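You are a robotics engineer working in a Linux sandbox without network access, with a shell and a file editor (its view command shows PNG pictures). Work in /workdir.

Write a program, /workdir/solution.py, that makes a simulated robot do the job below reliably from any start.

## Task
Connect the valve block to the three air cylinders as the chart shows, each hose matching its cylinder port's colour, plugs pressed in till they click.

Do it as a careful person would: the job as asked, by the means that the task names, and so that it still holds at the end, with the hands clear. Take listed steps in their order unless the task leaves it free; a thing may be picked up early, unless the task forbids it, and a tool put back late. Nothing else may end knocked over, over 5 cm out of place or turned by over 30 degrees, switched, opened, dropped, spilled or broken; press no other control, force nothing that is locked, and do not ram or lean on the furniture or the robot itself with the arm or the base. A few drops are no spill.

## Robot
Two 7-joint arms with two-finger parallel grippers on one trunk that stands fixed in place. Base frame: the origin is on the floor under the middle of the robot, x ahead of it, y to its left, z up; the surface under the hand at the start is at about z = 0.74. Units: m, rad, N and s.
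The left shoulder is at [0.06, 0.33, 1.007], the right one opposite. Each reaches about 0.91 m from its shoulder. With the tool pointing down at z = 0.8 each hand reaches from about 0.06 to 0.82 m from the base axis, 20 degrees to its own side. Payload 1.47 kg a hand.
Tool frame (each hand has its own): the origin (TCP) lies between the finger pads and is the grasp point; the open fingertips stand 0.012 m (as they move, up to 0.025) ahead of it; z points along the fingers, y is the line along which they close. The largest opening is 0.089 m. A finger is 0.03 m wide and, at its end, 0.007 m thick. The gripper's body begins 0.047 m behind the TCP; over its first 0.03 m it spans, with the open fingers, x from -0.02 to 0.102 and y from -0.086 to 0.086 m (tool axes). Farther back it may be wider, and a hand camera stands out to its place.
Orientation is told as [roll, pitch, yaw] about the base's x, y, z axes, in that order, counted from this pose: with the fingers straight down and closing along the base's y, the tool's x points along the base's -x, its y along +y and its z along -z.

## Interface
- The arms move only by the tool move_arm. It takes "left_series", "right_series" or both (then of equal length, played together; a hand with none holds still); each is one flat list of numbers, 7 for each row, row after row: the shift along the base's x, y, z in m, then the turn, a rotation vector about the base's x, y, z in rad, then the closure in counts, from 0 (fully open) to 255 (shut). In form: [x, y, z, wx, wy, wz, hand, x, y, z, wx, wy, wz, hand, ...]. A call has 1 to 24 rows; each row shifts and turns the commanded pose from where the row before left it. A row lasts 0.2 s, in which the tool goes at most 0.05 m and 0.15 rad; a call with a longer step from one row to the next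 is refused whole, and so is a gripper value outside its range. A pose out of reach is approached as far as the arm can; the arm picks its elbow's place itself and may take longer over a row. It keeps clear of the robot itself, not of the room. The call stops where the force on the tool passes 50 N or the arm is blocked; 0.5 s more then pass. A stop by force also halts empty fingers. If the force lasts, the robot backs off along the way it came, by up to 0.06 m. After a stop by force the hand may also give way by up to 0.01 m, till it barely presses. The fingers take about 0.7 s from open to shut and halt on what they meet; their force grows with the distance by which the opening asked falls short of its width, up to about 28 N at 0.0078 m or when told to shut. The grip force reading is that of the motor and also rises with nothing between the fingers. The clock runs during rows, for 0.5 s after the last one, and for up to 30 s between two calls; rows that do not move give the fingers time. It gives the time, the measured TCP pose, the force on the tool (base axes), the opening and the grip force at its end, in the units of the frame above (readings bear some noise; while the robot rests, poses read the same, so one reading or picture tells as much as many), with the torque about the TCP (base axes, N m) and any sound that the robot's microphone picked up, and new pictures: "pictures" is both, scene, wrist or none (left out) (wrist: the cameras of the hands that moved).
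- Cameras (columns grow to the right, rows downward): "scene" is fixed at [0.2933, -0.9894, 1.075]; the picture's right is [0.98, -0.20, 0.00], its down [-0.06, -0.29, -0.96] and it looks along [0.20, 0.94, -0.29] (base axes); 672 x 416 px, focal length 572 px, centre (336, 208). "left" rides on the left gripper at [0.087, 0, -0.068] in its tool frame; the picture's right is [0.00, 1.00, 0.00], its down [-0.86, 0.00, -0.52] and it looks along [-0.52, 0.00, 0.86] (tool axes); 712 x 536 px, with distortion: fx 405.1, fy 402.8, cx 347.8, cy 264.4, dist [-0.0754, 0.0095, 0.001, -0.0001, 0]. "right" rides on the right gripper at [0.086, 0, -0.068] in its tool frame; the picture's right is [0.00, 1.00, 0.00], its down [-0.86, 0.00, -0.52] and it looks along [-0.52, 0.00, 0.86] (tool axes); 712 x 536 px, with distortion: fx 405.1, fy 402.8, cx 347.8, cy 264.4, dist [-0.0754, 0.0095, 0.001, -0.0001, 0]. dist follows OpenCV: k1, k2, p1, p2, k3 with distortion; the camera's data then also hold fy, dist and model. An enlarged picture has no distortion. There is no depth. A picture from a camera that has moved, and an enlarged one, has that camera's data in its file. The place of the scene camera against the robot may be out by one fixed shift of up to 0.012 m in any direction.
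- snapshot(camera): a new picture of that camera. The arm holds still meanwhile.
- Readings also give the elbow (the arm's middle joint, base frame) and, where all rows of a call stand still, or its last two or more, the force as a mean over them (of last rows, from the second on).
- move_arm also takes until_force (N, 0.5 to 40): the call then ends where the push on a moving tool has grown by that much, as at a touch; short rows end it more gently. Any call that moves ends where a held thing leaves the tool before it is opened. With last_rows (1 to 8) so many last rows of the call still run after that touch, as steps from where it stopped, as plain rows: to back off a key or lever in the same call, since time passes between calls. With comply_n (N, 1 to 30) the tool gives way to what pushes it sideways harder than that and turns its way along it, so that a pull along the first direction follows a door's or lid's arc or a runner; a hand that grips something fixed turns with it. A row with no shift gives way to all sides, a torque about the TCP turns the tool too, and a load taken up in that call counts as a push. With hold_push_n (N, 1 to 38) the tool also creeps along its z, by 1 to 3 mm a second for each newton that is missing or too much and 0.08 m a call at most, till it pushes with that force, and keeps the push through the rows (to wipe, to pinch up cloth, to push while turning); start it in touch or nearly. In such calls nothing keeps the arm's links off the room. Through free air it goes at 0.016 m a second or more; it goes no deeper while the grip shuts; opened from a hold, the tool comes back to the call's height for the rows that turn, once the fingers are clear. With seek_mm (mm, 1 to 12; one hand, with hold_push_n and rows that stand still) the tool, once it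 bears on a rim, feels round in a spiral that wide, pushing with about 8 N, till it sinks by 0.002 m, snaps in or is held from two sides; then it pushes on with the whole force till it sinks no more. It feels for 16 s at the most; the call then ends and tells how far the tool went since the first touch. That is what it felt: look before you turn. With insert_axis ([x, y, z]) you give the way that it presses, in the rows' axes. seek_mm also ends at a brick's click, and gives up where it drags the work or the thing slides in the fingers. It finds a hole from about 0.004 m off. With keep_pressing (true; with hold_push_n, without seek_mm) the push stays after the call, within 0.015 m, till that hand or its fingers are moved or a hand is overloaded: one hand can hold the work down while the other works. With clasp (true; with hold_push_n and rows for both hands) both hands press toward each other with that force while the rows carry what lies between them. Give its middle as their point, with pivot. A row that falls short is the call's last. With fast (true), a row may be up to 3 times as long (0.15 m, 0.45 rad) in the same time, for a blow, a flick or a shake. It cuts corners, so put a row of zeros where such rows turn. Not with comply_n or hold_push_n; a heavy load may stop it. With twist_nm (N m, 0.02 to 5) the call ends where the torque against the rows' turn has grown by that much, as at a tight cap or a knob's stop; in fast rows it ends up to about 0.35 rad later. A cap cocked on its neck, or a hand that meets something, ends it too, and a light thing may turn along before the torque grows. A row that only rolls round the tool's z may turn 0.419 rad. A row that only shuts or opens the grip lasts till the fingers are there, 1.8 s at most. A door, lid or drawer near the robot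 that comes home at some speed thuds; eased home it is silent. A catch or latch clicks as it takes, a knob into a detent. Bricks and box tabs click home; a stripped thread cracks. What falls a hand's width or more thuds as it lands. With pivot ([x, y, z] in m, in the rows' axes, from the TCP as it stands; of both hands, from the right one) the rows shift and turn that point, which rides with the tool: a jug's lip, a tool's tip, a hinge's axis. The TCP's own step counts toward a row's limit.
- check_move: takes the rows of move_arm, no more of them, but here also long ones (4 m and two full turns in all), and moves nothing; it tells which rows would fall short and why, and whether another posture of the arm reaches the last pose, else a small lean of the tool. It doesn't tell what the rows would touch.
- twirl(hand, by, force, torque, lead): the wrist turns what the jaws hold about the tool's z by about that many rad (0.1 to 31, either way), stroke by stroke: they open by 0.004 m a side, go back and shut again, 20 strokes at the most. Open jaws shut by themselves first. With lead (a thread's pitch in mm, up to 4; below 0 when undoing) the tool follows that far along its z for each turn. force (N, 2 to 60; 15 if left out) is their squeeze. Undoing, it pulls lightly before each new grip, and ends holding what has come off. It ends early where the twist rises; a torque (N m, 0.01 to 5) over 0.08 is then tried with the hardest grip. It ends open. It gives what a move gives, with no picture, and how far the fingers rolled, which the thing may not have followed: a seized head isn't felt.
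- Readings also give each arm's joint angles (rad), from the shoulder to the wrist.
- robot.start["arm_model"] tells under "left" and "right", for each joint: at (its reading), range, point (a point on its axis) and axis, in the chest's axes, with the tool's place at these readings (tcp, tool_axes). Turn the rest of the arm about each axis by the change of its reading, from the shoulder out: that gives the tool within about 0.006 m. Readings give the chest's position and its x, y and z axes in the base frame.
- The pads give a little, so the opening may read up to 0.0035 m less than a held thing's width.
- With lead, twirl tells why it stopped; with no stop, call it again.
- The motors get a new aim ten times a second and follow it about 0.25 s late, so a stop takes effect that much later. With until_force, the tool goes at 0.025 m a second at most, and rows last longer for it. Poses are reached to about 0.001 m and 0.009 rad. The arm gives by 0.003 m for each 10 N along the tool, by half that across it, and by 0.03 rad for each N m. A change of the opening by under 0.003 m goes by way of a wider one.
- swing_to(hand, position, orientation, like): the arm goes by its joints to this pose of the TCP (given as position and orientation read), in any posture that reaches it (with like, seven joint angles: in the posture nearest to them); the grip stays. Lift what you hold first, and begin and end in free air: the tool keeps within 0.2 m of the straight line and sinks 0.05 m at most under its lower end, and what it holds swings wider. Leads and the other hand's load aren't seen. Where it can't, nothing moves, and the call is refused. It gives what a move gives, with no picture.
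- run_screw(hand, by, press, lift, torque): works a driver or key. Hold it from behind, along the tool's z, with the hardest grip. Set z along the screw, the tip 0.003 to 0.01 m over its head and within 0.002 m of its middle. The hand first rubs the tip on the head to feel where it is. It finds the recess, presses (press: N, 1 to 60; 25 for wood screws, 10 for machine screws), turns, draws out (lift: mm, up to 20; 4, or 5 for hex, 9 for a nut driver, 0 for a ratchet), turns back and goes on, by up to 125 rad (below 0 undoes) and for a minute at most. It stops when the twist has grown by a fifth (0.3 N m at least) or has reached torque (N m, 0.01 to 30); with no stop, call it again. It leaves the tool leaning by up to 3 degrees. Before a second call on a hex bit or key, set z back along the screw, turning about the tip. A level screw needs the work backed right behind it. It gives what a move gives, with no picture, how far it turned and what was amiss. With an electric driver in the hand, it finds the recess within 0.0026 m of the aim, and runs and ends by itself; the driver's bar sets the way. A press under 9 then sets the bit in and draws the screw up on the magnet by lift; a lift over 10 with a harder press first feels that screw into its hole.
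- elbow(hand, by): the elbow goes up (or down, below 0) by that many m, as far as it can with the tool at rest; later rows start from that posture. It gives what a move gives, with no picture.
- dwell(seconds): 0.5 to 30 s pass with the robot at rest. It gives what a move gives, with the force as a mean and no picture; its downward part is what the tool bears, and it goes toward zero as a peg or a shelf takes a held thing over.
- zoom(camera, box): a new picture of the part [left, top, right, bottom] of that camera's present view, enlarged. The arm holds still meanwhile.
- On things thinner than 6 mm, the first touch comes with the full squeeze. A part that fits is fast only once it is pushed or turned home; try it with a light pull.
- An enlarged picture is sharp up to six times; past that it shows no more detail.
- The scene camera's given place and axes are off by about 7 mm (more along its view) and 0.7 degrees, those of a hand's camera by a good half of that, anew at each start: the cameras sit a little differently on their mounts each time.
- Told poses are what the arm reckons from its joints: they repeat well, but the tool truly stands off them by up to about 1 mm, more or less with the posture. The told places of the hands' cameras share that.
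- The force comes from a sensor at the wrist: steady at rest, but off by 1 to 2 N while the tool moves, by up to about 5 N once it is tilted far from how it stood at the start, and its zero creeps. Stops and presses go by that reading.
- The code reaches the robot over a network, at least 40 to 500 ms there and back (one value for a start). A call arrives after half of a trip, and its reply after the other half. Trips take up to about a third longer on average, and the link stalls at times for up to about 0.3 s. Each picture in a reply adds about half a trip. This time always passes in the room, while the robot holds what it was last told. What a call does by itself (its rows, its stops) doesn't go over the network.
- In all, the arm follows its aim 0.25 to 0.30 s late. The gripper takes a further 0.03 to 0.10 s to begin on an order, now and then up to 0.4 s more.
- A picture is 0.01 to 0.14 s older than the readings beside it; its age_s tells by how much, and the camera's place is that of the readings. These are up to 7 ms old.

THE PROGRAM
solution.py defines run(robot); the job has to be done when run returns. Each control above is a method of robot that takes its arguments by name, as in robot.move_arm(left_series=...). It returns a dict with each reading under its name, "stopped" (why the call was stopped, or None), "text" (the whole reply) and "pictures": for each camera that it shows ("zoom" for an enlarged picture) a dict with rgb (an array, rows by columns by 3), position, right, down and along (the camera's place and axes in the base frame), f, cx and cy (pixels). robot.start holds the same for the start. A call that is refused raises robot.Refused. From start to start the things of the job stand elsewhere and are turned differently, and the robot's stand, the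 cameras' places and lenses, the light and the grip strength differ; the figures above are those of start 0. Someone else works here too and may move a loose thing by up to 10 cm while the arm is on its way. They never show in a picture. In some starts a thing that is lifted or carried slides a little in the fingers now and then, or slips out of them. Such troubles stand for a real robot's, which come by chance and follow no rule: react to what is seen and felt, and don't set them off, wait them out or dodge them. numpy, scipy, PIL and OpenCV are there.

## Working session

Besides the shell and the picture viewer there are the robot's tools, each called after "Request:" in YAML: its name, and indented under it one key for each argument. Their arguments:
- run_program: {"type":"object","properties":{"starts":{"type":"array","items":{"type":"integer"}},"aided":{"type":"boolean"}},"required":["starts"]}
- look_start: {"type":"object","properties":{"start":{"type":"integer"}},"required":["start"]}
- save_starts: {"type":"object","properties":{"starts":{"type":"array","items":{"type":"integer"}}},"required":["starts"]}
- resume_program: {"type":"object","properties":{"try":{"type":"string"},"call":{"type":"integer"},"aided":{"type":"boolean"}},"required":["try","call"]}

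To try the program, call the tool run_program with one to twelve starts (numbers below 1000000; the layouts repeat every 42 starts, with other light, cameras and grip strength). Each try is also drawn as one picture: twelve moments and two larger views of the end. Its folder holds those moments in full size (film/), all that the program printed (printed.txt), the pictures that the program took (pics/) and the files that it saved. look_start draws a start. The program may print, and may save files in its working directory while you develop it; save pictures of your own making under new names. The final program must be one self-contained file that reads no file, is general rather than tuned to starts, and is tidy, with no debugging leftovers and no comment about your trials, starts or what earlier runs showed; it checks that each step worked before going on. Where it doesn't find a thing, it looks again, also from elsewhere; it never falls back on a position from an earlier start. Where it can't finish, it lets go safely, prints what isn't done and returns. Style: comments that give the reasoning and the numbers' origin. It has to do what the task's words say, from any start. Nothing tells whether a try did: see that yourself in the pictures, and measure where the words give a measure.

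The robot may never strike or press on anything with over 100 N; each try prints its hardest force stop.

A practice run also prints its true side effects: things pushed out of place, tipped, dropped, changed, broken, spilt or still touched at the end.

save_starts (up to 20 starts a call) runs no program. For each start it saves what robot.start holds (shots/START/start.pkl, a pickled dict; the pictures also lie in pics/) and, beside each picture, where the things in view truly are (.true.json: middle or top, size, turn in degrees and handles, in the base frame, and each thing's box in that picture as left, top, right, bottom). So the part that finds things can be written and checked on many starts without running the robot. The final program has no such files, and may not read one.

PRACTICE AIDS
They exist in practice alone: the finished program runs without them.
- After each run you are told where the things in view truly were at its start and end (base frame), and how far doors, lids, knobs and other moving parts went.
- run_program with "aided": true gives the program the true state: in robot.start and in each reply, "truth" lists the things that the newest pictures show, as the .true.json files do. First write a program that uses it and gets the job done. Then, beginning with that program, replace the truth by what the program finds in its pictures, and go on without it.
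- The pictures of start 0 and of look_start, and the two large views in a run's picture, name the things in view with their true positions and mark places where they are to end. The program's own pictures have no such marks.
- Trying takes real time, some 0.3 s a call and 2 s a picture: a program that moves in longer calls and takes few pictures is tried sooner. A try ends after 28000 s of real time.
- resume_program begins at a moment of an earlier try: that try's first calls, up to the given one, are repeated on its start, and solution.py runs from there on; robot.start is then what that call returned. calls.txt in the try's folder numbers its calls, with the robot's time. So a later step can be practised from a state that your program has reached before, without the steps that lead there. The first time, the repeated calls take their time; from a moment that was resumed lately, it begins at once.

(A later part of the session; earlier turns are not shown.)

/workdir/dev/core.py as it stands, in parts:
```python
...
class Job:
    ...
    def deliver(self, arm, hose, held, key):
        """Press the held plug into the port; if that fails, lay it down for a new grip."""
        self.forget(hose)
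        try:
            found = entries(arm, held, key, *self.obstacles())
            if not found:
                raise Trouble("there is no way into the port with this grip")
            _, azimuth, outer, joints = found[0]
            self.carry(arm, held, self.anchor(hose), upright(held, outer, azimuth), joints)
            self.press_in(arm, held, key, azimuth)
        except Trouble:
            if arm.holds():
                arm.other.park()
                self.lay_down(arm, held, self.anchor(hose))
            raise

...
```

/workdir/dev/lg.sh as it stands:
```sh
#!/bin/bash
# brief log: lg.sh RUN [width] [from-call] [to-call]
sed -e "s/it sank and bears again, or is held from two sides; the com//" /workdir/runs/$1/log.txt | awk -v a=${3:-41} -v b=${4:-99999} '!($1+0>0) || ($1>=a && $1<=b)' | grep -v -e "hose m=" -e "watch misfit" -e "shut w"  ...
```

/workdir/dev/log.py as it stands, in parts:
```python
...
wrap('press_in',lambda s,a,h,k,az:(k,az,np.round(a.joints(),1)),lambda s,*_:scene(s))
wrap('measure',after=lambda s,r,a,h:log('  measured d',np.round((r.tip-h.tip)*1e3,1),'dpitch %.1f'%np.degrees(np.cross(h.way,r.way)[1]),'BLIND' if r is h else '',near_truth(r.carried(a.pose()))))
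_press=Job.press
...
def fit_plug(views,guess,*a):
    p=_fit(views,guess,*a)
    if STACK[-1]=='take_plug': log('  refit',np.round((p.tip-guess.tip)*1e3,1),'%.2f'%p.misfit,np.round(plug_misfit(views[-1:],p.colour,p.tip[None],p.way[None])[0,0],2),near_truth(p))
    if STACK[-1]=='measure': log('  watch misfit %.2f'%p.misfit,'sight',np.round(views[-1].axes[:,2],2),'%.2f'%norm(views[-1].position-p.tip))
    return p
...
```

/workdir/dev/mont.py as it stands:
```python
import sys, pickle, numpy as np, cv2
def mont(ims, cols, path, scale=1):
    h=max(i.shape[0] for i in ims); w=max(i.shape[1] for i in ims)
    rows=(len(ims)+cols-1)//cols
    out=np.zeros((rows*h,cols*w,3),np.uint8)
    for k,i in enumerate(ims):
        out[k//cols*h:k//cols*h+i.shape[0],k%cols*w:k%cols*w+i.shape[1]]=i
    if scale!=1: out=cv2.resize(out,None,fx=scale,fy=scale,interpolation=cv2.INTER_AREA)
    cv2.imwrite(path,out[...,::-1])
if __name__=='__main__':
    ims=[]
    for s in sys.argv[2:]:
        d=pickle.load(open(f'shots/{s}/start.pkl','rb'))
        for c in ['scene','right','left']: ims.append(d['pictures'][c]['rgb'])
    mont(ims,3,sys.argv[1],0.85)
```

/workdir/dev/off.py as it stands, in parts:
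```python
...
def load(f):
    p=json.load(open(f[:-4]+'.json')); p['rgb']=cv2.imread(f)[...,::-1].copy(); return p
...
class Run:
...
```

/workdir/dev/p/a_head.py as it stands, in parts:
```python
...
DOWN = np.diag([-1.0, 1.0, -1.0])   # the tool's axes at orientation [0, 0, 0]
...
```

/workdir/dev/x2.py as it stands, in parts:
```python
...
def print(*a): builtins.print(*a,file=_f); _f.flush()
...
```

```bash
cd /workdir/dev; for s in 3 5 7 11 22 24 34; do echo == $s $(grep furnish /workdir/runs/022_start$s/log.txt | tail -1 | cut -c13-55); grep -E "press_in|watch misfit|measured|PRESS" /workdir/runs/022_start$s/log.txt | cut -c13-200 | sed -e 's/  */ /g' -e 's/, array.*//' -e 's/ Fend.*|/ |/' -e "s/'//g" -e 's/watch misfit//' -e 's/measured d//' -e 's/tilt.*//' | awk '/press_in/{printf "\n%s",$0; next} /PRESS/{printf " ## %s %s %s %s %s %s %s",$2,$3,$8,$10,$12,$13,""; next} {printf " %s",$0}' | sed 's/press_in//' | cut -c1-260; echo; done
```

```text
== 3 furnish [ 0.5783 -0.0038 0.0024] [0.27

  ((valve, 1), 10   1.17 sight [-0.28 -0.96 -0.04] 0.22   [2.3 0. 1.2] dpitch -1.2 err [-0.4 1. 2.2]  ## right True -1.6 -1.0 1/3 1/6 
  ((red, 0), 40   1.19 sight [ 0.11 -0.98 -0.14] 0.26   [3.5 0. 0.1] dpitch -2.4 err [0.3 1.9 1.9]  ## right True -1.6 0.1 0/3 1/5 
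  ((valve, 2), 10   1.31 sight [ 0.21 0.97 -0.09] 0.33   [ 1.2 0. -1.5] dpitch -2.6 err [-0. 0.9 2.6]  ## left True -2.1 0.4 2/1 4/4 

== 5 furnish [ 0.5281 0.044 -0.002 ] [0.33

  ((valve, 1), 20   1.29 sight [-0.07 -0.99 -0.07] 0.24   [ 2.7 0. -1.2] dpitch -2.7 err [-0.7 -0.8 1.7]  ## right True -1.6 -0.1 1/3 4/4 
  ((red, 0), 40   1.29 sight [-0.09 -0.92 -0.38] 0.25   [ 3.3 0. -1. ] dpitch -1.0 err [-0.2 -2. 2.6]  ## right True -1.8 0.1 -1/3 -0/5 
  ((valve, 2), 10   1.19 sight [-0.02 1. -0.08] 0.28   [0.8 0. 0.1] dpitch -2.7 err [-0.5 -1.5 1.7]  ## left True -2.3 1.2 2/3 5/4 
  ((blue, 2), -40   1.19 sight [-0.12 0.92 -0.37] 0.22   [ 2. -0. 1.7] dpitch -2.7 err [ 0.5 -2.4 2.1]  ## left True 0.3 -0.1 1/1 4/3 
  ((valve, 5), 10   1.17 sight [ 0.04 -0.98 -0.19] 0.33   [ 2.9 0. -0.7] dpitch -0.6 err [-0.8 -0.8 2.2]  ## right True -1.2 0.2 1/4 5/3 
  ((red, 1), 90   1.27 sight [ 0.83 0.54 -0.13] 0.38   [ 2.7 0. -0.9] dpitch -0.4 err [ 0.7 -0.5 1.2]  ## right True -0.2 -0.2 1/2 4/4   STOP swing_to stopped (left hand): the force on the tool passed its limit at 54 N (the readings are from after the stop); t
  ((valve, 1), -10   1.28 sight [-0.31 -0.93 -0.2 ] 0.30   [ 3.5 0. -0.9] dpitch -3.1 err [ 0.3 -0.7 2. ]  ## right True -1.3 0.3 0/3 3/3 

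== 7 furnish [0.578 0.0452 0.0014] [0.2614

  ((valve, 1), -10   1.30 sight [-0.41 -0.89 -0.2 ] 0.22   [ 0.5 0. -1.5] dpitch -0.8 err [-0.3 0.1 1.9]  ## right True -1.0 0.2 3/1 5/4 
  ((red, 0), 40   1.23 sight [-0.1 -0.92 -0.39] 0.23   [ 2.3 0. -2.2] dpitch 0.4 err [-0.6 0.6 2.3]  ## right True -0.6 0.5 2/3 4/4 
  ((valve, 2), 20   1.30 sight [-0.36 0.93 -0.01] 0.36   [-1.8 0. -5.1] dpitch -12.3 err [-0.2 -1.8 1.9]    1.26 sight [-0.36 0.93 -0.01] 0.36   [0.3 0. 0.7] dpitch 0.3 err [-0.3 -1.3 1.4]  ## left False 0.4 1.7 1/4 1/7    1.24 sight [-0.36 0.93 -0.01] 0.36   
  ((blue, 2), -10   1.24 sight [ 0.12 0.99 -0.01] 0.24   [ 2.7 -0. 0.7] dpitch 1.0 err [ 0.1 -0.6 2.5]  ## left True -1.2 -0.7 3/1 6/2 
  ((valve, 5), 30   1.22 sight [ 0.53 -0.78 -0.33] 0.30   [ 0.5 0. -1.7] dpitch -0.3 err [-0.2 0. 1.3]  ## right True -1.2 0.3 2/3 5/4 
  ((red, 1), 80   1.59 sight [ 0.87 -0.4 -0.3 ] 0.34   1.23 sight [ 0.81 -0.29 -0.51] 0.35   [-0.1 0. -2.4] dpitch 0.3 err [-0.4 -0.8 0.9]  ## right True -2.0 0.1 3/3 3/5 
  ((valve, 0), -10   1.22 sight [ 0.26 0.74 -0.62] 0.28   [ 0.9 -0. -0. ] dpitch -1.8 err [ 0.5 -0.6 0.8]  ## left True -0.9 -0.0 3/1 5/4 
  ((blue, 1), -80   1.49 sight [ 0.72 0.55 -0.43] 0.24   [ 1.1 0. -1.8] dpitch 7.7 err [-0.4 2.6 2.4]    1.68 sight [ 0.72 0.55 -0.43] 0.24   1.39 sight [ 0.82 0.44 -0.37] 0.25   [ 0.7 0. -0.3] dpitch 3.5 err [-1.2 3. 3.5]  ## left False -1.1 -0.7 3/2 4/6    1
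  ((red, 2), 70   1.23 sight [ 0.78 -0.36 -0.52] 0.34   [-0.3 0. -2.8] dpitch -0.2 err [79.5 -2. 35.5]  ## right False -3.4 1.1 1/3 2/6    1.25 sight [ 0.78 -0.36 -0.52] 0.34   [1. 0. 1.6] dpitch 2.5 err [80.7 1.5 33.9]  ## right True -1.5 0.5 1/3 2/6 
  ((valve, 4), -20   1.30 sight [-0.63 -0.36 -0.69] 0.38   1.29 sight [-0.56 -0.25 -0.79] 0.36   1.29 sight [-0.56 -0.25 -0.79] 0.36   [0. 0. 0.] dpitch 0.0 BLIND err [ 0.4 41.9 34. ]  ## right True -1.1 -0.5 4/-0 5/2 
  ((blue, 0), -60   1.36 sight [ 0.51 0.56 -0.65] 0.29   [ 0. 0. -0.6] dpitch 15.5 err [-3.5 5.9 1.1]    1.36 sight [ 0.51 0.56 -0.65] 0.29   [0.7 0. 1. ] dpitch 0.2 err [-2.3 4.9 2.3]  ## left False 0.9 -0.5 3/1 3/5    1.36 sight [ 0.51 0.56 -0.65] 0.29   [ 0
  ((blue, 0), -60   1.21 sight [ 0.37 0.71 -0.61] 0.29   [ 0.4 0. -1.5] dpitch -2.6 err [-0.6 0.8 1.3]  ## left True -1.8 -0.4 3/1 5/3 
  ((blue, 0), -70   1.33 sight [ 0.42 0.48 -0.77] 0.33   [ 0.8 -0. -0.7] dpitch -2.8 err [-0.4 0.4 1.4]  ## left True -0.5 -0.2 3/1 5/3   STOP swing_to stopped (left hand): the force on the tool passed its limit at 56 N (the readings are from after the stop); 

== 11 furnish [ 0.5276 -0.1055 -0.0013] [0.32

  ((valve, 1), 10   1.14 sight [-0.41 -0.89 -0.2 ] 0.23   [ 3.2 0. -1.4] dpitch -0.0 err [-0.9 -1.8 1.6]  ## right True -2.6 -1.0 1/4 4/4 
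  ((valve, 1), 10   1.14 sight [-0.17 -0.99 -0.02] 0.23   [ 1.7 0. -1.7] dpitch -2.8 err [-1.3 -1.6 1.4]  ## right True -2.1 -1.0 1/3 4/3 
  ((red, 0), 40  STOP swing_to stopped (left hand): the arm was blocked (forearm on something outside); the commanded pose is now the measured one [] [-0.3, 0.7, 0.3]   1.28 sight [-0.23 -0.78 -0.59] 0.24   [2.4 0. 1.5] dpitch 2.8 err [-0.6 -1.4 1.4]  ## right
  ((valve, 2), 10   1.26 sight [-0.05 0.96 -0.26] 0.31   [ 0.6 0. -1.2] dpitch -0.2 err [-0.6 -0.1 1.3]  ## left True -0.5 0.7 3/1 5/4 
  ((blue, 2), -40   1.23 sight [ 0.06 0.98 -0.21] 0.26   [-0.9 -0. -0.4] dpitch -6.0 err [-0.2 0.8 1.3]    1.19 sight [ 0.06 0.98 -0.21] 0.25   [0.2 0. 0.4] dpitch 1.7 err [-0.9 0.3 0.9]  ## left False -2.8 0.2 2/2 2/6    1.20 sight [ 0.06 0.98 -0.21] 0.25   [
  ((valve, 5), 20   1.18 sight [ 0.1 -0.75 -0.66] 0.25   [ 2.7 0. -0.6] dpitch -1.6 err [-91.5 -10.2 36.3]  ## right True -3.3 -0.6 2/2 4/4 
  ((red, 1), 90   1.28 sight [ 0.74 0.58 -0.33] 0.33   [3.3 0. 1.6] dpitch -1.2 err [ -0.3 -92.3 36. ]  ## right True -0.6 -0.5 2/1 4/2 

== 22 furnish [ 0.5284 0.0958 -0.0008] [0.26

  ((valve, 1), 20   1.22 sight [-0.07 -0.99 -0.07] 0.22   [ 1.9 0. -0.6] dpitch -1.9 err [-0.5 0.3 1.5]  ## right True -1.9 -0.6 1/4 1/6 
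  ((red, 0), 40   1.22 sight [-0.07 -0.99 -0.16] 0.25   [ 0.7 0. -0.3] dpitch -2.5 err [0.1 0.1 1. ]  ## right False -0.3 -0.1 2/3 2/5    1.24 sight [-0.07 -0.99 -0.16] 0.25   [0.8 0. 0.8] dpitch 2.4 err [ 0.2 -0.2 2. ]  ## right False -0.5 2.0 1/3 1/6    1.22
  ((valve, 2), 10   1.23 sight [-0.3 0.95 -0.06] 0.38   [ 0.9 0. -2.5] dpitch -0.3 err [-0.2 1.4 1.6]  ## left True -2.6 0.8 3/2 5/2 
  ((blue, 2), 0   1.26 sight [-0.56 0.81 -0.19] 0.23   [-3.5 0. -3.4] dpitch -5.5 err [-1.2 0.8 1.3]    1.24 sight [-0.56 0.81 -0.19] 0.23   [0.4 0. 0.4] dpitch -0.3 err [-0.6 0.4 0.7]  ## left True -0.7 0.8 2/-0 4/2   STOP swing_to stopped (right hand): the f
  ((valve, 5), 10   1.23 sight [ 0.28 -0.9 -0.32] 0.30   [ 2.9 0. -1.1] dpitch -0.6 err [-0.3 1. 1.4]  ## right True -2.0 0.0 2/2 4/4 
  ((valve, 5), 10   1.26 sight [ 0.18 -0.97 -0.19] 0.27   [2.5 0. 0.1] dpitch -0.6 err [-0.6 1.3 2.6]  ## right False -2.4 -1.1 1/4 1/8    1.24 sight [ 0.18 -0.97 -0.19] 0.27   [0.5 0. 1. ] dpitch 1.1 err [0.3 0.6 1.6]  ## right True -1.6 0.2 0/4 1/7 
  ((valve, 5), 10   1.30 sight [ 0.05 -0.96 -0.28] 0.28   [2.2 0. 0.1] dpitch 1.0 err [-0.2 0.1 1.7]  ## right True -2.3 -0.3 2/4 4/3 
  ((valve, 5), 10   1.20 sight [ 0.04 -1. -0.08] 0.25   [ 2.3 0. -0.5] dpitch -0.8 err [0.2 1.2 2.3]  ## right True -1.9 0.1 2/4 4/4 

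== 24 furnish [ 0.4284 -0.0532 0.001 ] [0.22

  ((valve, 1), 10   1.18 sight [-0.36 -0.92 -0.16] 0.23   [2.3 0. 0.8] dpitch -1.6 err [0.1 0.2 1.7]  ## right False -2.5 -1.2 0/5 1/8    1.19 sight [-0.36 -0.92 -0.16] 0.24   [-0.3 0. -0.1] dpitch -0.6 err [-0.9 0.9 1.6]  ## right False -1.2 -0.5 1/6 1/9    1
  ((red, 0), 40   1.23 sight [-0.01 -1. -0.05] 0.24   [1.4 0. 1.5] dpitch -1.3 err [0.3 0.4 1.2]  ## right True -2.6 -0.7 2/3 2/5   STOP swing_to stopped (left hand): the arm was blocked; the commanded pose is now the measured one [] [0.9, 0.4, -0.2]
  ((valve, 2), 20   1.22 sight [-0.43 0.82 -0.38] 0.36   [ 1.1 0. -1.7] dpitch -1.1 err [-0.7 0.6 2.5]  ## left True -2.4 -0.2 1/4 5/4 
  ((blue, 2), -40   1.27 sight [-0.33 0.8 -0.5 ] 0.22   1.31 sight [-0.14 0.98 -0.11] 0.24   [ 1.3 0. -1.8] dpitch -1.3 err [-0.3 2.7 1.5]  ## left False -2.8 -0.3 1/3 2/6    1.21 sight [-0.14 0.98 -0.11] 0.24   [ 1.2 -0. 1.7] dpitch 3.3 err [0.1 2. 1.8]  ## l

== 34 furnish [ 0.5279 -0.1046 0. ] [0.27

  ((valve, 1), 10   1.12 sight [-0.4 -0.89 -0.2 ] 0.23   [ 2.3 0. -2.5] dpitch -1.7 err [-0.8 -0.3 1.2]  ## right True -1.9 -0.2 1/4 5/4 
  ((valve, 1), 10   1.18 sight [-0.17 -0.99 -0.02] 0.23   [ 2.7 0. -1.6] dpitch -0.3 err [ -1.4 -129.2 77. ]  ## right True -1.0 1.0 3/1 5/4 
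  ((red, 0), 40  STOP swing_to stopped (left hand): the arm was blocked; the commanded pose is now the measured one [] [-0.2, -0.5, 0.7]  STOP swing_to stopped (left hand): the arm was blocked (forearm on something outside); the commanded pose is now the measu
  ((valve, 2), 10   1.24 sight [-0.08 0.96 -0.28] 0.31   [-0.4 0. -0.2] dpitch -3.4 err [-0. 0. 1.1]  ## left True -0.4 0.4 3/2 4/7 
  ((blue, 2), -30   1.28 sight [0.19 0.98 0. ] 0.25   [0.7 0. 1.4] dpitch -2.1 err [ 0.7 -0.2 0.8]  ## left True 0.0 -0.1 3/2 5/3 
  ((valve, 5), 10   1.22 sight [ 0.19 -0.89 -0.41] 0.29   [ 1.2 0. -1.7] dpitch 0.1 err [-0.1 0.4 2.3]  ## right True -2.0 0.6 3/1 5/4 
  ((red, 1), 90   1.26 sight [ 0.84 -0.05 -0.53] 0.33   [ 0.8 0. -0.9] dpitch -1.2 err [ 0.3 -0.9 1.9]  ## right True -1.3 -0.1 3/3 4/6 
```

```bash
cd /workdir/dev; for s in 3 5 7 11 22 24 34; do echo == $s; grep -A2 furnish /workdir/runs/022_start$s/log.txt | tail -2 | cut -c13-150; grep refit /workdir/runs/022_start$s/log.txt | grep 'tilt 90' | sed 's/.*err//; s/tilt.*//' | tr -d '\n' | sed 's/  */ /g' | cut -c1-250; echo;  grep rises /workdir/runs/022_start$s/log.txt | tail -1 | cut -c13-200; done
```

```text
== 3
   [-5.  -2.7  1.8 -7.9 -6.8  1.9 -1.6 -1.7  0.6  1.1  0.4  0.1 -0.1]
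   [ -3.2   1.4  -0.2 -11.3   2.4  -0.    3.5   0.4  -0.4   1.5   0.7   0.    0.2]
 [1.1 0.6 2. ] [-0.3 1.2 1.6] [0.4 1.4 1.4] 

     rises v1:1.5/1.0
== 5
   [-0.3  1.3 -8.6 -1.3  0.9 -1.1  2.  -1.  -0.3  0.5 -0.   0.1  0.1]
   [-6.2 -3.1  5.6 -5.9 -1.7 -0.7 -2.1  2.5  0.6 -1.5  0.6 -0.5 -0. ]
 [-0.3 -1.2 1.9] [ 0.9 -1.7 1.5] [ 0.2 -1.1 1.9] [-0.4 -1.2 1.6] [ 0.1 -1.8 1.6] 

     rises r0:3.0/1.2 v2:2.0/1.1 b2:-1.0/1.3 v5:1.0/1.1 r1:0.0/1.4 v1:1.0/1.1
== 7
   [-5.8 -0.3  4.3  4.6 -2.9 -0.7 -0.1 -0.8  0.8 -0.5  0.1  0.7 -0.2]
   [-9.1  0.1  5.6  1.9 -0.4  4.   0.7 -0.6 -0.2  0.1 -0.5  0.1  0.2]
 [-0.1 -0.2 1.4] [-0.1 -0.2 1.7] [0.5 0.2 1. ] [-0.1 -0.1 1.5] [ 0.4 -0.2 1.4] [0.4 0.4 1.6] [-1. 0. 1.4] [ 0.2 -0.5 1.5] [-0.1 0. 1.4] 

     rises v1:3.0/1.0 r0:-1.0/1.2 v2:5.5/1.2 b2:-1.0/1.3 v5:1.5/1.1 r1:-0.5/1.3 v0:1.0/0.8 b1:-1.0/1.5 r2:1.0/1.2 v4:2.0/1.1
== 11
   [-3.  -0.7  2.8  2.5 -7.   1.3  0.6 -1.2  0.6  0.6 -0.2 -0.  -0. ]
   [-3.7  0.1  0.9 10.   5.6 -0.7 -1.8  2.2 -0.3 -1.  -0.3 -0.9  0.2]
 [-0.8 -1.2 2.1] [-0.5 -1.3 1.8] [-0.5 -0.9 1.5] 

     rises v1:2.0/1.1 r0:-0.5/1.2 v2:1.0/0.9 b2:-0.5/1.3 v5:0.5/1.0
== 22
   [-3.6  0.5  3.8 -6.9  3.5  3.2 -2.1 -0.8 -0.8  0.4  0.4  0.5 -0.4]
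   [ 8.3  1.3 -5.4  2.8 -7.   4.2 -0.7  1.7  0.8 -3.3 -0.7  0.  -0.2]
 [0.5 0.6 1.8] [ 0.2 -0.2 1.4] [0.8 0.2 1.7] 

     rises v1:2.0/1.2 r0:2.5/1.0 v2:1.0/1.2 b2:2.0/1.1 v5:1.0/1.4
== 24
   [ 3.8 -2.7  3.4 -1.2 -3.3 -6.1  0.3 -0.6 -2.8  0.2 -1.1 -0.2  0.4]
   [-1.   1.4  2.3 -3.1 -4.   1.9  4.4 -2.5 -3.3  2.7 -0.2 -2.6  0.9]
 [0.5 0.9 2.2] [-0.2 1.3 2.1] 

     rises v1:1.5/1.3 r0:2.0/1.2 v2:2.0/1.1
== 34
   [-0.7  1.3  4.7 -0.8  3.2  6.7  0.4 -3.  -0.5  1.9 -0.7  0.4 -0.8]
   [ 7.5 -1.2  1.8  2.   3.5  4.4 -2.3  0.2  3.6 -0.5  1.5 -2.6  0.1]
 [-0. -0.4 1.3] [ 21.8 -201.5 1.4] [135.6 -35.8 2.2] [0.5 0.8 2.1] [0.3 0.4 1.8] 

     rises v1:2.5/0.9 r0:-1.0/1.2 v2:1.0/1.2 b2:0.0/1.4 v5:2.0/1.1
```

```bash
cd /workdir/dev; for s in 5 7 11 22 34; do echo == $s; ./lg.sh 022_start$s 175 | grep -v -e " look " -e measured -e REFUSED -e PRESS -e POSTURE -e "take_plug" -e " laid" -e "lay_down" -e " connect" -e File -e '\^' -e '~' -e "try:" -e "arm.tour" -e IndexErr -e known -e "job.step" -e "return self" | tail -n +4 | head -60; done
```

```text
== 5
 214 455.9 press_in ((blue, 2), -40)
 254 550.1 TROUBLE the right arm has no free way there
 275 598.8 press_in ((valve, 5), 10)
 322 698.3 press_in ((red, 1), 90)
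 366 785.5 EARLY t: 785.5\nleft_position: [0.5288, 0.3077, 0.8635]\nleft_orientation: [-0.335, -0.463, 3.11]\nleft_contact_force: [-2.8, -20.1, -13.9]\nleft_ft_torque: [1.8, 1
 366 785.5 TROUBLE the left arm was stopped on its way
 367 787.5 EARLY t: 787.5\nleft_position: [0.5648, 0.3251, 0.9042]\nleft_orientation: [-0.365, -0.559, 2.787]\nleft_contact_force: [-15.6, -33.0, -31.3]\nleft_ft_torque: [3.9,
 368 788.8 EARLY t: 788.8\nleft_position: [0.5599, 0.3267, 0.8963]\nleft_orientation: [-0.363, -0.618, 2.761]\nleft_contact_force: [-2.3, -2.7, -8.2]\nleft_ft_torque: [0.56, 0
 369 791.2 STOP swing_to [heard: pop, thud] [-0.5, -0.3, 0.5]
 411 879.3 press_in ((valve, 1), -10)
 429 905.9 shift (blue, < [ 0.058 -1.103 0.897] [-0.99 -0.14 -0.04] 1.22>, 0.03)
 429 905.9 TROUBLE a blue hose cannot be reached
 450 946.5 shift (blue, < [ 0.511 -0.494 0.988] [-0.36 -0.83 -0.43] 1.20>, 0.03)
 450 946.5 TROUBLE a blue hose cannot be reached
 463 972.0 CRASH Traceback (most recent call last):

== 7
 88 174.8 press_in ((valve, 1), -10)
 129 241.7 shift (red, < [0.628 0.011 0.749] [-0.41 -0.91 -0.06] 0.55>, 0.03)
 176 349.1 press_in ((red, 0), 40)
 196 380.6 shift (blue, < [-0.082 -1.761 0.733] [-0.36 -0.92 -0.16] 1.26>, 0.03)
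 196 380.6 TROUBLE a blue hose cannot be reached
 219 430.9 press_in ((valve, 2), 20)
 280 521.8 shift (blue, < [0.499 0.178 0.754] [-0.93 -0.08 -0.36] 0.57>, 0.2)
 288 551.9 EARLY t: 551.9\nleft_position: [0.5601, 0.2, 0.9209]\nleft_orientation: [-0.065, 0.155, -0.764]\nleft_contact_force: [4.8, -20.9, -10.5]\nleft_ft_torque: [-0.61, -0
 288 551.9 TROUBLE the left arm was stopped on its way
 289 553.1 STOP move_arm stopped in row 1 (left hand): the force on the tool changed by as much as was asked; the commanded pose now lies on the rows line, as far along as the
 290 558.6 STOP move_arm stopped in row 7 (left hand): the force on the tool changed by as much as was asked; the commanded pose now lies on the rows line, as far along as the
 324 639.1 press_in ((blue, 2), -10)
 369 715.8 press_in ((valve, 5), 30)
 412 780.8 press_in ((red, 1), 80)
 474 891.2 press_in ((valve, 0), -10)
 530 987.3 press_in ((blue, 1), -80)
 601 1079.7 TROUBLE the right arm has no free way there
 630 1140.3 press_in ((red, 2), 70)
 679 1211.8 shift (red, < [ 0.718 -0.219 0.747] [-0.67 -0.74 -0. ] 0.53>, 0.03)
 721 1298.9 press_in ((valve, 4), -20)
 775 1401.4 TROUBLE the robot found no way there for the left arm
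 800 1447.2 shift (blue, < [0.664 0.449 0.747] [-0.99 -0.11 0. ] 0.61>, 0.03)
 843 1532.1 shift (blue, < [ 0.009 -1.427 0.793] [-0.25 -0.95 -0.19] 1.20>, 0.03)
 843 1532.1 TROUBLE a blue hose cannot be reached
 871 1598.8 shift (blue, < [-0.842 -0.783 0.719] [-0.82 -0.53 -0.19] 1.14>, 0.03)
 871 1598.8 TROUBLE a blue hose cannot be reached
 909 1690.0 press_in ((blue, 0), -60)
 993 1804.1 TROUBLE the plug has slid too far in the fingers
1019 1854.9 shift (blue, < [-0.141 -1.846 0.671] [-0.34 -0.91 -0.23] 1.07>, 0.03)
1019 1854.9 TROUBLE a blue hose cannot be reached
1056 1943.9 press_in ((blue, 0), -60)
1104 2026.3 shift (blue, None, 0.02)
1112 2051.4 STOP move_arm stopped in row 3 (left hand): the force on the tool changed by as much as was asked; the commanded pose now lies on the rows line, as far along as th
1114 2055.9 TROUBLE the hose is caught somewhere
1144 2106.2 shift (blue, < [0.781 0.177 0.747] [-0.17 0.99 0. ] 1.19>, 0.03)
1151 2126.2 TROUBLE the hose slipped out of the fingers
1178 2176.6 shift (blue, None, 0.02)
1178 2176.6 TROUBLE a blue hose cannot be reached
1205 2232.8 shift (blue, < [0.781 0.177 0.749] [-0.16 0.99 -0.05] 1.01>, 0.03)
1213 2261.5 TROUBLE the hose slipped out of the fingers
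1243 2315.8 pull_out (blue, 0)
1243 2315.8 seize ((blue, 0),)
1249 2340.8 STOP move_arm [heard: pop] [0.4, -0.3, 0.4]
1288 2429.1 TROUBLE the robot found no way there for the left arm
1324 2502.4 press_in ((blue, 0), -70)
1375 2584.7 shift (blue, < [0.782 0.175 0.749] [-0.26 0.96 -0.04] 0.86>, 0.03)
1384 2612.5 EARLY t: 2612.5\nleft_position: [0.7405, 0.2317, 0.853]\nleft_orientation: [0.854, -0.498, -1.894]\nleft_contact_force: [0.7, -1.6, 1.3]\nleft_ft_torque: [0.18, 0.
1384 2612.5 TROUBLE the left arm was stopped on its way
1386 2622.6 STOP move_arm stopped in row 6 (left hand): the force on the tool changed by as much as was asked; the commanded pose now lies on the rows line, as far along as th
1416 2677.1 shift (blue, None, 0.02)
1456 2760.2 shift (blue, None, 0.02)
1495 2846.2 pull_out (blue, 0)
1495 2846.2 seize ((blue, 0),)
1502 2874.5 STOP move_arm [heard: pop] [0.6, -0.4, 0.6]
1538 2957.6 TROUBLE the robot found no way there for the left arm
1538 2957.6 ENOUGH real 3803 s
== 11
 90 201.2 press_in ((valve, 1), 10)
 136 292.5 shift (red, None, 0.02)
 136 292.5 TROUBLE a red hose cannot be reached
 163 371.8 shift (red, None, 0.02)
 163 371.8 TROUBLE a red hose cannot be reached
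 190 447.0 shift (red, None, 0.02)
 190 447.0 TROUBLE a red hose cannot be reached
 211 500.9 pull_out (valve, 1)
 211 500.9 seize ((valve, 1),)
 217 536.3 STOP move_arm [heard: pop] [-0.8, -0.2, -0.6]
 245 598.7 TROUBLE the right arm has no free way there
 278 689.9 press_in ((valve, 1), 10)
 325 780.8 press_in ((red, 0), 40)
 327 789.9 EARLY t: 789.9\nleft_position: [0.6518, 0.126, 0.8467]\nleft_orientation: [1.41, 0.398, -3.0]\nleft_contact_force: [-0.3, 0.7, 0.3]\nleft_ft_torque: [0.06, 0.05, 0.
 358 840.0 press_in ((valve, 2), 10)
 405 925.5 press_in ((blue, 2), -40)
 439 975.5 EARLY t: 975.5\nleft_position: [0.4274, 0.1916, 1.0878]\nleft_orientation: [0.019, 0.431, 2.836]\nleft_contact_force: [-0.2, 0.5, 0.2]\nleft_ft_torque: [-0.06, 0.03
 439 975.5 TROUBLE the left arm was stopped on its way
 458 1008.7 TROUBLE the right arm has no free way there
 493 1094.5 press_in ((valve, 5), 20)
 542 1191.9 press_in ((red, 1), 90)
 577 1250.2 CRASH Traceback (most recent call last):

== 22
 77 161.1 press_in ((valve, 1), 20)
 125 260.9 press_in ((red, 0), 40)
 172 337.1 press_in ((valve, 2), 10)
 219 440.5 press_in ((blue, 2), 0)
 267 547.3 EARLY t: 547.3\nleft_position: [0.3008, 0.3594, 1.1002]\nleft_orientation: [-0.002, 0.0, 3.142]\nleft_contact_force: [0.2, -0.3, 0.9]\nleft_ft_torque: [0.03, 0.04, 
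 269 555.5 EARLY t: 555.5\nleft_position: [0.3007, 0.3593, 1.1003]\nleft_orientation: [-0.002, 0.0, 3.142]\nleft_contact_force: [0.1, -0.4, 0.5]\nleft_ft_torque: [0.06, 0.03, 
 269 555.5 TROUBLE the right arm was stopped on its way
 270 556.9 STOP move_arm stopped in row 1 (right hand): the force on the tool changed by as much as was asked; the commanded pose now lies on the rows line, as far along as th
 271 561.0 STOP move_arm stopped in row 5 (right hand): the force on the tool changed by as much as was asked; the commanded pose now lies on the rows line, as far along as th
 274 567.4 EARLY t: 567.4\nleft_position: [0.3006, 0.3591, 1.1006]\nleft_orientation: [-0.002, 0.0, 3.14]\nleft_contact_force: [0.4, 0.0, 0.4]\nleft_ft_torque: [0.01, 0.05, 0.
 296 624.4 shift (red, < [ 0.636 -0.163 0.75 ] [-0.13 -0.98 -0.14] 0.74>, 0.2)
 304 659.2 EARLY t: 659.2\nleft_position: [0.3006, 0.3592, 1.1004]\nleft_orientation: [-0.002, 0.0, 3.142]\nleft_contact_force: [-0.3, -0.5, 0.4]\nleft_ft_torque: [0.05, -0.04
 304 659.2 TROUBLE the right arm was stopped on its way
 305 670.4 STOP move_arm stopped in row 13 (right hand): the force on the tool changed by as much as was asked; the commanded pose now lies on the rows line, as far along as t
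 339 744.8 press_in ((valve, 5), 10)
 382 826.7 shift (red, None, 0.02)
 382 826.7 TROUBLE a red hose cannot be reached
 408 883.9 shift (red, None, 0.02)
 408 883.9 TROUBLE a red hose cannot be reached
 435 950.6 shift (red, < [0.702 0.193 0.805] [ 0.29 0.62 -0.73] 1.15>, 0.2)
 438 966.9 TROUBLE the hose is no longer where it was
 465 1021.3 shift (red, None, 0.02)
 465 1021.3 TROUBLE a red hose cannot be reached
 491 1078.6 pull_out (valve, 5)
 491 1078.6 seize ((valve, 5),)
 498 1102.2 STOP move_arm [heard: pop] [-0.5, -0.2, -0.4]
 535 1179.8 press_in ((valve, 5), 10)
 587 1279.4 shift (red, None, 0.02)
 587 1279.4 TROUBLE a red hose cannot be reached
 612 1335.1 shift (red, None, 0.02)
 612 1335.1 TROUBLE a red hose cannot be reached
 637 1394.3 shift (red, None, 0.02)
 637 1394.3 TROUBLE a red hose cannot be reached
 663 1453.7 shift (red, < [0.702 0.194 0.801] [ 0.24 0.75 -0.62] 1.23>, 0.2)
 663 1453.7 TROUBLE a red hose cannot be reached
 688 1511.2 pull_out (valve, 5)
 688 1511.2 seize ((valve, 5),)
 695 1538.6 STOP move_arm [heard: pop] [0.3, -0.2, 0.1]
 732 1623.0 press_in ((valve, 5), 10)
 776 1712.8 shift (red, None, 0.02)
 776 1712.8 TROUBLE a red hose cannot be reached
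 802 1780.2 shift (red, None, 0.02)
 802 1780.2 TROUBLE a red hose cannot be reached
 827 1843.1 shift (red, None, 0.02)
 827 1843.1 TROUBLE a red hose cannot be reached
 857 1925.5 pull_out (valve, 5)
 857 1925.5 seize ((valve, 5),)
 863 1951.6 STOP move_arm [heard: pop] [0.5, -0.4, 0.4]
 899 2039.1 press_in ((valve, 5), 10)
 943 2126.2 shift (red, None, 0.02)
 943 2126.2 TROUBLE a red hose cannot be reached
 969 2189.4 shift (red, None, 0.02)
 969 2189.4 TROUBLE a red hose cannot be reached
 969 2189.4 ENOUGH real 2660 s
== 34
 90 182.8 press_in ((valve, 1), 10)
 137 265.5 shift (red, None, 0.02)
 144 286.4 STOP move_arm stopped in row 2 (right hand): the force on the tool changed by as much as was asked; the commanded pose now lies on the rows line, as far along as th
 146 288.8 TROUBLE the hose is caught somewhere
 178 353.4 shift (red, None, 0.02)
 184 374.2 STOP move_arm stopped in row 1 (right hand): the force on the tool changed by as much as was asked; the commanded pose now lies on the rows line, as far along as th
 186 376.1 TROUBLE the hose is caught somewhere
 214 435.7 shift (red, None, 0.02)
 221 459.6 STOP move_arm stopped in row 2 (right hand): the force on the tool changed by as much as was asked; the commanded pose now lies on the rows line, as far along as th
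 223 462.1 TROUBLE the hose is caught somewhere
 255 526.9 pull_out (valve, 1)
 255 526.9 seize ((valve, 1),)
 260 550.1 STOP move_arm [heard: pop] [0.1, -0.9, 0.1]
 262 559.9 TROUBLE the robot found no way there for the right arm
 264 575.6 STOP move_arm stopped in row 6 (right hand): the force on the tool changed by as much as was asked; the commanded pose now lies on the rows line, as far along as th
 293 640.2 press_in ((valve, 1), 10)
 332 703.2 shift (red, < [ 0.419 -0.28 0.747] [-0.89 0.46 0. ] 1.01>, 0.2)
 339 723.3 STOP move_arm stopped in row 6 (right hand): the force on the tool changed by as much as was asked; the commanded pose now lies on the rows line, as far along as th
 341 728.7 TROUBLE the hose is caught somewhere
 363 765.5 shift (red, < [ 0.439 -0.218 0.749] [-0.56 0.83 -0.04] 0.52>, 0.2)
 371 785.5 STOP move_arm stopped in row 6 (right hand): the force on the tool changed by as much as was asked; the commanded pose now lies on the rows line, as far along as th
 373 790.5 TROUBLE the hose is caught somewhere
 392 818.4 shift (red, < [ 0.442 -0.216 0.747] [-0.61 0.8 -0. ] 0.66>, 0.2)
 399 834.6 STOP move_arm stopped in row 5 (right hand): the force on the tool changed by as much as was asked; the commanded pose now lies on the rows line, as far along as th
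 401 839.3 TROUBLE the hose is caught somewhere
 432 898.0 press_in ((red, 0), 40)
 434 906.7 EARLY t: 906.7\nleft_position: [0.6445, 0.131, 0.8577]\nleft_orientation: [1.38, 0.389, -3.049]\nleft_contact_force: [-0.2, -0.5, 0.7]\nleft_ft_torque: [0.09, 0.0, 
 435 909.6 EARLY t: 909.6\nleft_position: [0.6692, 0.1432, 0.8556]\nleft_orientation: [1.227, 0.768, 3.056]\nleft_contact_force: [-0.3, -0.1, 1.1]\nleft_ft_torque: [0.14, 0.01
 465 952.0 press_in ((valve, 2), 10)
 516 1035.6 press_in ((blue, 2), -30)
 568 1126.0 press_in ((valve, 5), 10)
 606 1182.1 shift (red, < [ 0.476 -0.272 0.752] [-0.85 -0.42 -0.3 ] 0.75>, 0.03)
 613 1204.9 TROUBLE the hose slipped out of the fingers
 633 1243.8 shift (red, < [ 0.506 -0.258 0.752] [-0.86 -0.4 -0.33] 0.85>, 0.03)
 681 1349.5 press_in ((red, 1), 90)
 715 1399.1 CRASH Traceback (most recent call last):
```

```bash
cd /workdir/dev; for s in 3 5 7 11 22 24 34; do grep -E "shut w|take_plug|shift" /workdir/runs/022_start$s/log.txt | sed -e 's/  */ /g' -e 's/array.*//' -e "s/'//g" | awk -v s=$s '/shut/{print s,last,$0;next}{last=$0}' | sed -e 's/ [0-9]* [0-9.]* shut//' -e 's/\[[-0-9. ]*\] [0-9.]*>/>/' | cut -c1-150; done | grep -E "0.74[6-9]|0.75 |None"; grep -h EARLY /workdir/runs/022_start22/log.txt | head -1; grep -h "STOP swing" /workdir/runs/022_*/log.txt | cut -c1-220
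```

```text
3  73 121.2 take_plug (right, < [ 0.497 -0.223 0.749] >, angle 56,   w 0.014 F [-0.7 -0.8 1.2]
3  120 201.8 shift (red, < [ 0.599 -0.149 0.75 ] >, 0.03)  w 0.0031 F [-0.7 0.5 -1.7]
3  153 284.5 take_plug (right, < [ 0.52 -0.207 0.747] >, angle 56,   w 0.014 F [ 1.6 -0.5 2.2]
3  183 339.1 take_plug (left, < [0.57 0.294 0.747] >, angle 56,   w 0.014 F [ 0.4 0.2 -1.5]
5  77 169.2 take_plug (right, < [ 0.47 -0.148 0.747] >, angle 56,   w 0.0137 F [-0.9 0.4 -1.1]
5  125 267.4 take_plug (right, < [ 0.478 -0.157 0.75 ] >, angle 56,   w 0.0137 F [-0.9 0.3 0.2]
5  155 330.3 take_plug (left, < [0.459 0.255 0.747] >, angle 56,   w 0.0137 F [-1.4 0. 0.1]
5  202 422.2 take_plug (left, < [0.476 0.29 0.75 ] >, angle 56,   w 0.014 F [-0.4 -0.2 0. ]
5  265 570.3 take_plug (right, < [ 0.464 -0.263 0.749] >, angle 56,   w 0.014 F [-0.6 0.2 -1. ]
5  312 668.4 take_plug (right, < [ 0.47 -0.246 0.747] >, angle 56,   w 0.014 F [-0.8 0.6 -0.3]
5  401 853.5 take_plug (right, < [ 0.728 -0.178 0.747] >, angle 68,   w 0.0137 F [-0.5 -0.2 0.9]
7  79 148.2 take_plug (right, < [ 0.53 -0.192 0.747] >, angle 56,   w 0.0139 F [-0.5 -0.2 0.9]
7  129 241.7 shift (red, < [0.628 0.011 0.749] >, 0.03)  w 0.0036 F [ 0.1 -0.7 -0.7]
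7  165 320.3 take_plug (right, < [ 0.505 -0.127 0.747] >, angle 56,   w 0.0139 F [ 0. 2.6 -0.4]
7  211 407.0 take_plug (left, < [0.488 0.124 0.749] >, angle 62,   w 0.0137 F [ 0. 0.1 -0.1]
7  316 610.9 take_plug (left, < [0.481 0.107 0.75 ] >, angle 56,   w 0.0139 F [ 0.8 -0.2 -0.2]
7  361 697.8 take_plug (right, < [ 0.583 -0.237 0.747] >, angle 56,   w 0.0139 F [-1.1 1.1 1.7]
7  402 762.3 take_plug (right, < [ 0.609 -0.271 0.747] >, angle 56,   w 0.0139 F [-0.9 2.1 1. ]
7  462 863.9 take_plug (left, < [0.543 0.26 0.747] >, angle 56,   w 0.0139 F [0.1 0.4 0.2]
7  521 966.7 take_plug (left, < [0.521 0.312 0.748] >, angle 56,   w 0.0139 F [-0.1 0. 0.1]
7  623 1119.8 take_plug (right, < [ 0.586 -0.331 0.747] >, angle 56,   w 0.0139 F [-1.3 0.3 1.7]
7  679 1211.8 shift (red, < [ 0.718 -0.219 0.747] >, 0.03)  w 0.0041 F [-0.4 -0.5 0.8]
7  711 1275.8 take_plug (right, < [ 0.573 -0.164 0.747] >, angle 56,   w 0.0139 F [-1.6 0. 1.5]
7  800 1447.2 shift (blue, < [0.664 0.449 0.747] >, 0.03)  w 0.0041 F [0.8 0.3 0.5]
7  901 1665.8 take_plug (left, < [0.534 0.291 0.747] >, angle 56,   w 0.0139 F [0. 0.4 0.1]
7 1104 2026.3 shift (blue, None, 0.02) w 0.0036 F [ 1. -0.4 0.7]
7 1144 2106.2 shift (blue, < [0.781 0.177 0.747] >, 0.03) w 0.0 F [ 0.8 -0.3 0.9]
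7 1205 2232.8 shift (blue, < [0.781 0.177 0.749] >, 0.03) w 0.0 F [ 0.7 -0.4 0.9]
7 1315 2477.9 take_plug (left, < [0.583 0.262 0.747] >, angle 68,  w 0.0137 F [ 0.8 -0.2 -0.1]
7 1375 2584.7 shift (blue, < [0.782 0.175 0.749] >, 0.03) w 0.0031 F [ 1. -0.3 0.9]
7 1416 2677.1 shift (blue, None, 0.02) w 0.0036 F [ 1.2 -0.3 0.9]
7 1456 2760.2 shift (blue, None, 0.02) w 0.0031 F [ 0.8 -0.5 0.6]
11  79 169.2 take_plug (right, < [ 0.432 -0.222 0.749] >, angle 56,   w 0.0141 F [-0.2 -0.1 -0.1]
11  266 657.5 take_plug (right, < [ 0.581 -0.386 0.747] >, angle 56,   w 0.0134 F [-0.2 0.1 -0.5]
11  346 816.7 take_plug (left, < [0.493 0.151 0.747] >, angle 56,   w 0.0141 F [0.4 0.9 0.2]
11  483 1066.2 take_plug (right, < [ 0.622 -0.499 0.747] >, angle 62,   w 0.0134 F [-0.1 0.5 0.4]
11  534 1169.4 take_plug (right, < [ 0.594 -0.429 0.749] >, angle 56,   w 0.0134 F [-0.4 0.2 0.2]
22  67 130.4 take_plug (right, < [ 0.439 -0.073 0.747] >, angle 56,   w 0.014 F [0.2 0. 0.4]
22  163 315.6 take_plug (left, < [0.636 0.351 0.749] >, angle 62,   w 0.014 F [ 0.7 -0.6 0.7]
22  259 518.4 take_plug (right, < [ 0.618 -0.179 0.747] >, angle 62,   w 0.014 F [ 0.3 -0.1 0.1]
22  296 624.4 shift (red, < [ 0.636 -0.163 0.75 ] >, 0.2)  w 0.0035 F [ 0.2 -0.5 0.4]
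22  328 717.2 take_plug (right, < [ 0.51 -0.314 0.75 ] >, angle 56,   w 0.0135 F [ 0.4 -0.1 0.4]
24  77 141.7 shift (blue, < [0.35 0.095 0.749] >, 0.2)  w 0.0036 F [ 0.2 0.6 -0.1]
24  88 184.4 take_plug (right, < [ 0.374 -0.292 0.75 ] >, angle 56,   w 0.014 F [-0.1 -0.2 0.2]
24  200 370.8 take_plug (left, < [0.375 0.179 0.75 ] >, angle 56,   w 0.014 F [ 1.2 0. -0.8]
24  246 459.3 take_plug (left, < [0.372 0.19 0.75 ] >, angle 56,   w 0.014 F [ 1. 0.1 -0.6]
34  80 153.7 take_plug (right, < [ 0.642 -0.362 0.747] >, angle 62,   w 0.0134 F [-0.2 2. 5. ]
34  137 265.5 shift (red, None, 0.02)  w 0.0038 F [1.8 0. 0. ]
34  178 353.4 shift (red, None, 0.02)  w 0.0035 F [ 2.5 -0.2 0.8]
34  214 435.7 shift (red, None, 0.02)  w 0.0038 F [1. 0. 0.2]
34  284 612.5 take_plug (right, < [ 0.502 -0.532 0.747] >, angle 56,   w 0.0141 F [-0.2 -0.6 0.8]
34  332 703.2 shift (red, < [ 0.419 -0.28 0.747] >, 0.2)  w 0.0035 F [-0.4 -0.3 0.3]
34  363 765.5 shift (red, < [ 0.439 -0.218 0.749] >, 0.2)  w 0.0035 F [-0.4 -0.4 0.5]
34  392 818.4 shift (red, < [ 0.442 -0.216 0.747] >, 0.2)  w 0.0035 F [-0.2 -0.2 0.1]
34  453 930.6 take_plug (left, < [0.482 0.157 0.749] >, angle 56,   w 0.0141 F [0.1 0.2 0.6]
34  557 1099.7 take_plug (right, < [ 0.481 -0.335 0.747] >, angle 56,   w 0.0141 F [-0.2 0.2 1.4]
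34  671 1324.8 take_plug (right, < [ 0.648 -0.416 0.749] >, angle 56,   w 0.0141 F [-0.3 -0.7 0.8]
 267  547.3     EARLY 't: 547.3\nleft_position: [0.3008, 0.3594, 1.1002]\nleft_orientation: [-0.002, 0.0, 3.142]\nleft_contact_force: [0.2, -0.3, 0.9]\nleft_ft_torque: [0.03, 0.04, 0.01]\nleft_gripper_width: 0.0267\nleft_gripper_force: 0.1\nleft_joint angles: [-0.101, -0.791, -0.01, 2.306, -0.009, 1.627, -0.11]\nleft_elbow: [-0.1109, 0.313, 1.2499]\nright_position: [0.4824, 0.0345, 0.8642]\nright_orientation: [-0.201, 1.061, -3.0' 0.014
 327  789.9       STOP swing_to stopped (left hand): the arm was blocked (forearm on something outside); the commanded pose is now the measured one [] [-0.3, 0.7, 0.3]
 439  975.5     STOP swing_to stopped (left hand): the arm was blocked; the commanded pose is now the measured one [] [-0.2, 0.5, 0.2]
 267  547.3     STOP swing_to stopped (right hand): the force on the tool passed its limit at 58 N (the readings are from after the stop); the commanded pose is now the measured one [] [15.0, 16.5, -2.2]
 269  555.5      STOP swing_to stopped (right hand): the force on the tool passed its limit at 50 N (the readings are from after the stop); the commanded pose is now the measured one [] [12.3, 16.0, -6.4]
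 274  567.4     STOP swing_to stopped (right hand): the force on the tool passed its limit at 58 N (the readings are from after the stop); the commanded pose is now the measured one [] [0.4, -1.0, -0.4]
 304  659.2      STOP swing_to stopped (right hand): the force on the tool passed its limit at 50 N (the readings are from after the stop); the commanded pose is now the measured one [] [0.0, -1.5, 0.0]
 190  349.0     STOP swing_to stopped (left hand): the arm was blocked; the commanded pose is now the measured one [] [0.9, 0.4, -0.2]
 434  906.7       STOP swing_to stopped (left hand): the arm was blocked; the commanded pose is now the measured one [] [-0.2, -0.5, 0.7]
 435  909.6       STOP swing_to stopped (left hand): the arm was blocked (forearm on something outside); the commanded pose is now the measured one [] [-0.3, -0.1, 1.1]
 368  788.8     STOP swing_to stopped (left hand): the force on the tool passed its limit at 54 N (the readings are from after the stop); the commanded pose is now the measured one [] [-2.3, -2.7, -8.2]
 369  791.2     STOP swing_to  ['heard: pop, thud'] [-0.5, -0.3, 0.5]
 288  551.9      STOP swing_to stopped (left hand): the force on the tool passed its limit at 54 N (the readings are from after the stop); the commanded pose is now the measured one [] [4.8, -20.9, -10.5]
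1384 2612.5       STOP swing_to stopped (left hand): the force on the tool passed its limit at 56 N (the readings are from after the stop); the commanded pose is now the measured one ['heard: rip'] [0.7, -1.6, 1.3]
```

```bash
cd /workdir/dev; cat > t21.py <<'EOF'
from off import *
R=Run('022_start7')
for cam in('left','right'):
    A=[];b=[]
    for m in R.M[:150]:
        if m['camera']!=cam: continue
        p=json.load(open(m['file'][:-4]+'.json')); r=m['r']; ax=Rotation.from_euler('xyz',r[cam+'_orientation']).as_matrix()@DOWN
        A.append(np.hstack([ax,np.eye(3)])); b.append(np.array(p['position'])-r[cam+'_position'])
    x,res,*_=np.linalg.lstsq(np.vstack(A),np.concatenate(b),rcond=None); print(cam,x*1e3,np.sqrt(res/len(b)/3)*1e3)
EOF
python3 t21.py; cat t17.py | head -60
```

```text
left [ 86.6528   0.0497 -67.8662   0.2185   0.3378   0.6082] [0.2957]
right [ 86.7124   0.0951 -67.7134   0.2156  -0.4721   1.2801] [0.3037]
from off import *
import core
for run in sys.argv[1:]:
    r=Run(run); views=[r.view(m['n']) for m in r.M if m['tag']=='survey'][2:]
    cal=[c for c in r.all if 'cal' in c][-1]['cal']; place=np.array(cal[0])
    cams=[r.arm['left'].camera,r.arm['right'].camera]
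    ports=np.array(list(r.room.ports.values()))
    pix=np.array([[port_pixel(v,k[0],p) for k,p in zip(PORTS,ports)] for v in views]); seen=np.isfinite(pix[...,0])
    isv=np.array([k[0]=='valve' for k in PORTS])
    L=[v.lens.copy() for v in views]
    def fit(js,freez,freef):
        exp=[0.004]*3+[0.007]*3+[js]*7
        def mis(x):
            for c,e in zip(cams,x[7:].reshape(2,-1)): c.error=e.copy()
            for v,l in zip(views,L):
                v.lens=l.copy(); k=1+x[5+cams.index(v.camera)]; v.lens[0,0]*=k; v.lens[1,1]*=k; v.aim()
            A=turn(x[2]*Z); P=np.array([np.append(x[:2],PORT_Z)+A@(*xy,0) for xy in PORTS.values()]); P[:,2]+=np.where(isv,x[3],x[4])
            e=(np.array([v.project(P)[0] for v in views])[seen]-pix[seen])/0.3
            return np.concatenate([e.ravel(),(x[7:].reshape(2,-1)/exp).ravel(),x[3:5]/freez,x[5:7]/freef])
        x=least_squares(mis,np.concatenate([place,np.zeros(4),cal[1],cal[2]]),loss='soft_l1',f_scale=2,x_scale=0.001)
        x=x.x; e=mis(x)
        sh=[]
        for h in('left','right'):
            a=r.arm[h]; pose=(r.room.ports['red',1]+0.05*Z,leaning(-a.side*20,56)); q=a.solve(pose); sh.append((corrected(pose,a.screws(q),a.camera.error[6:])[0]-pose[0])*1e3)
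        print('  js',js,'rms px %.2f'%(0.3*np.sqrt(np.mean(e[:2*seen.sum()]**2))),'z',np.round(x[3:5]*1e3,1),'f%',np.round(x[5:7]*100,2),'tool',*np.round(sh,1),'R',np.round(x[26:]*1e3,1))
    print(run,len(views),seen.sum())
    fit(0.0015,1e-6,1e-6); fit(0.0015,0.01,1e-6); fit(0.0015,0.01,0.01); fit(0.0007,0.01,1e-6)
```

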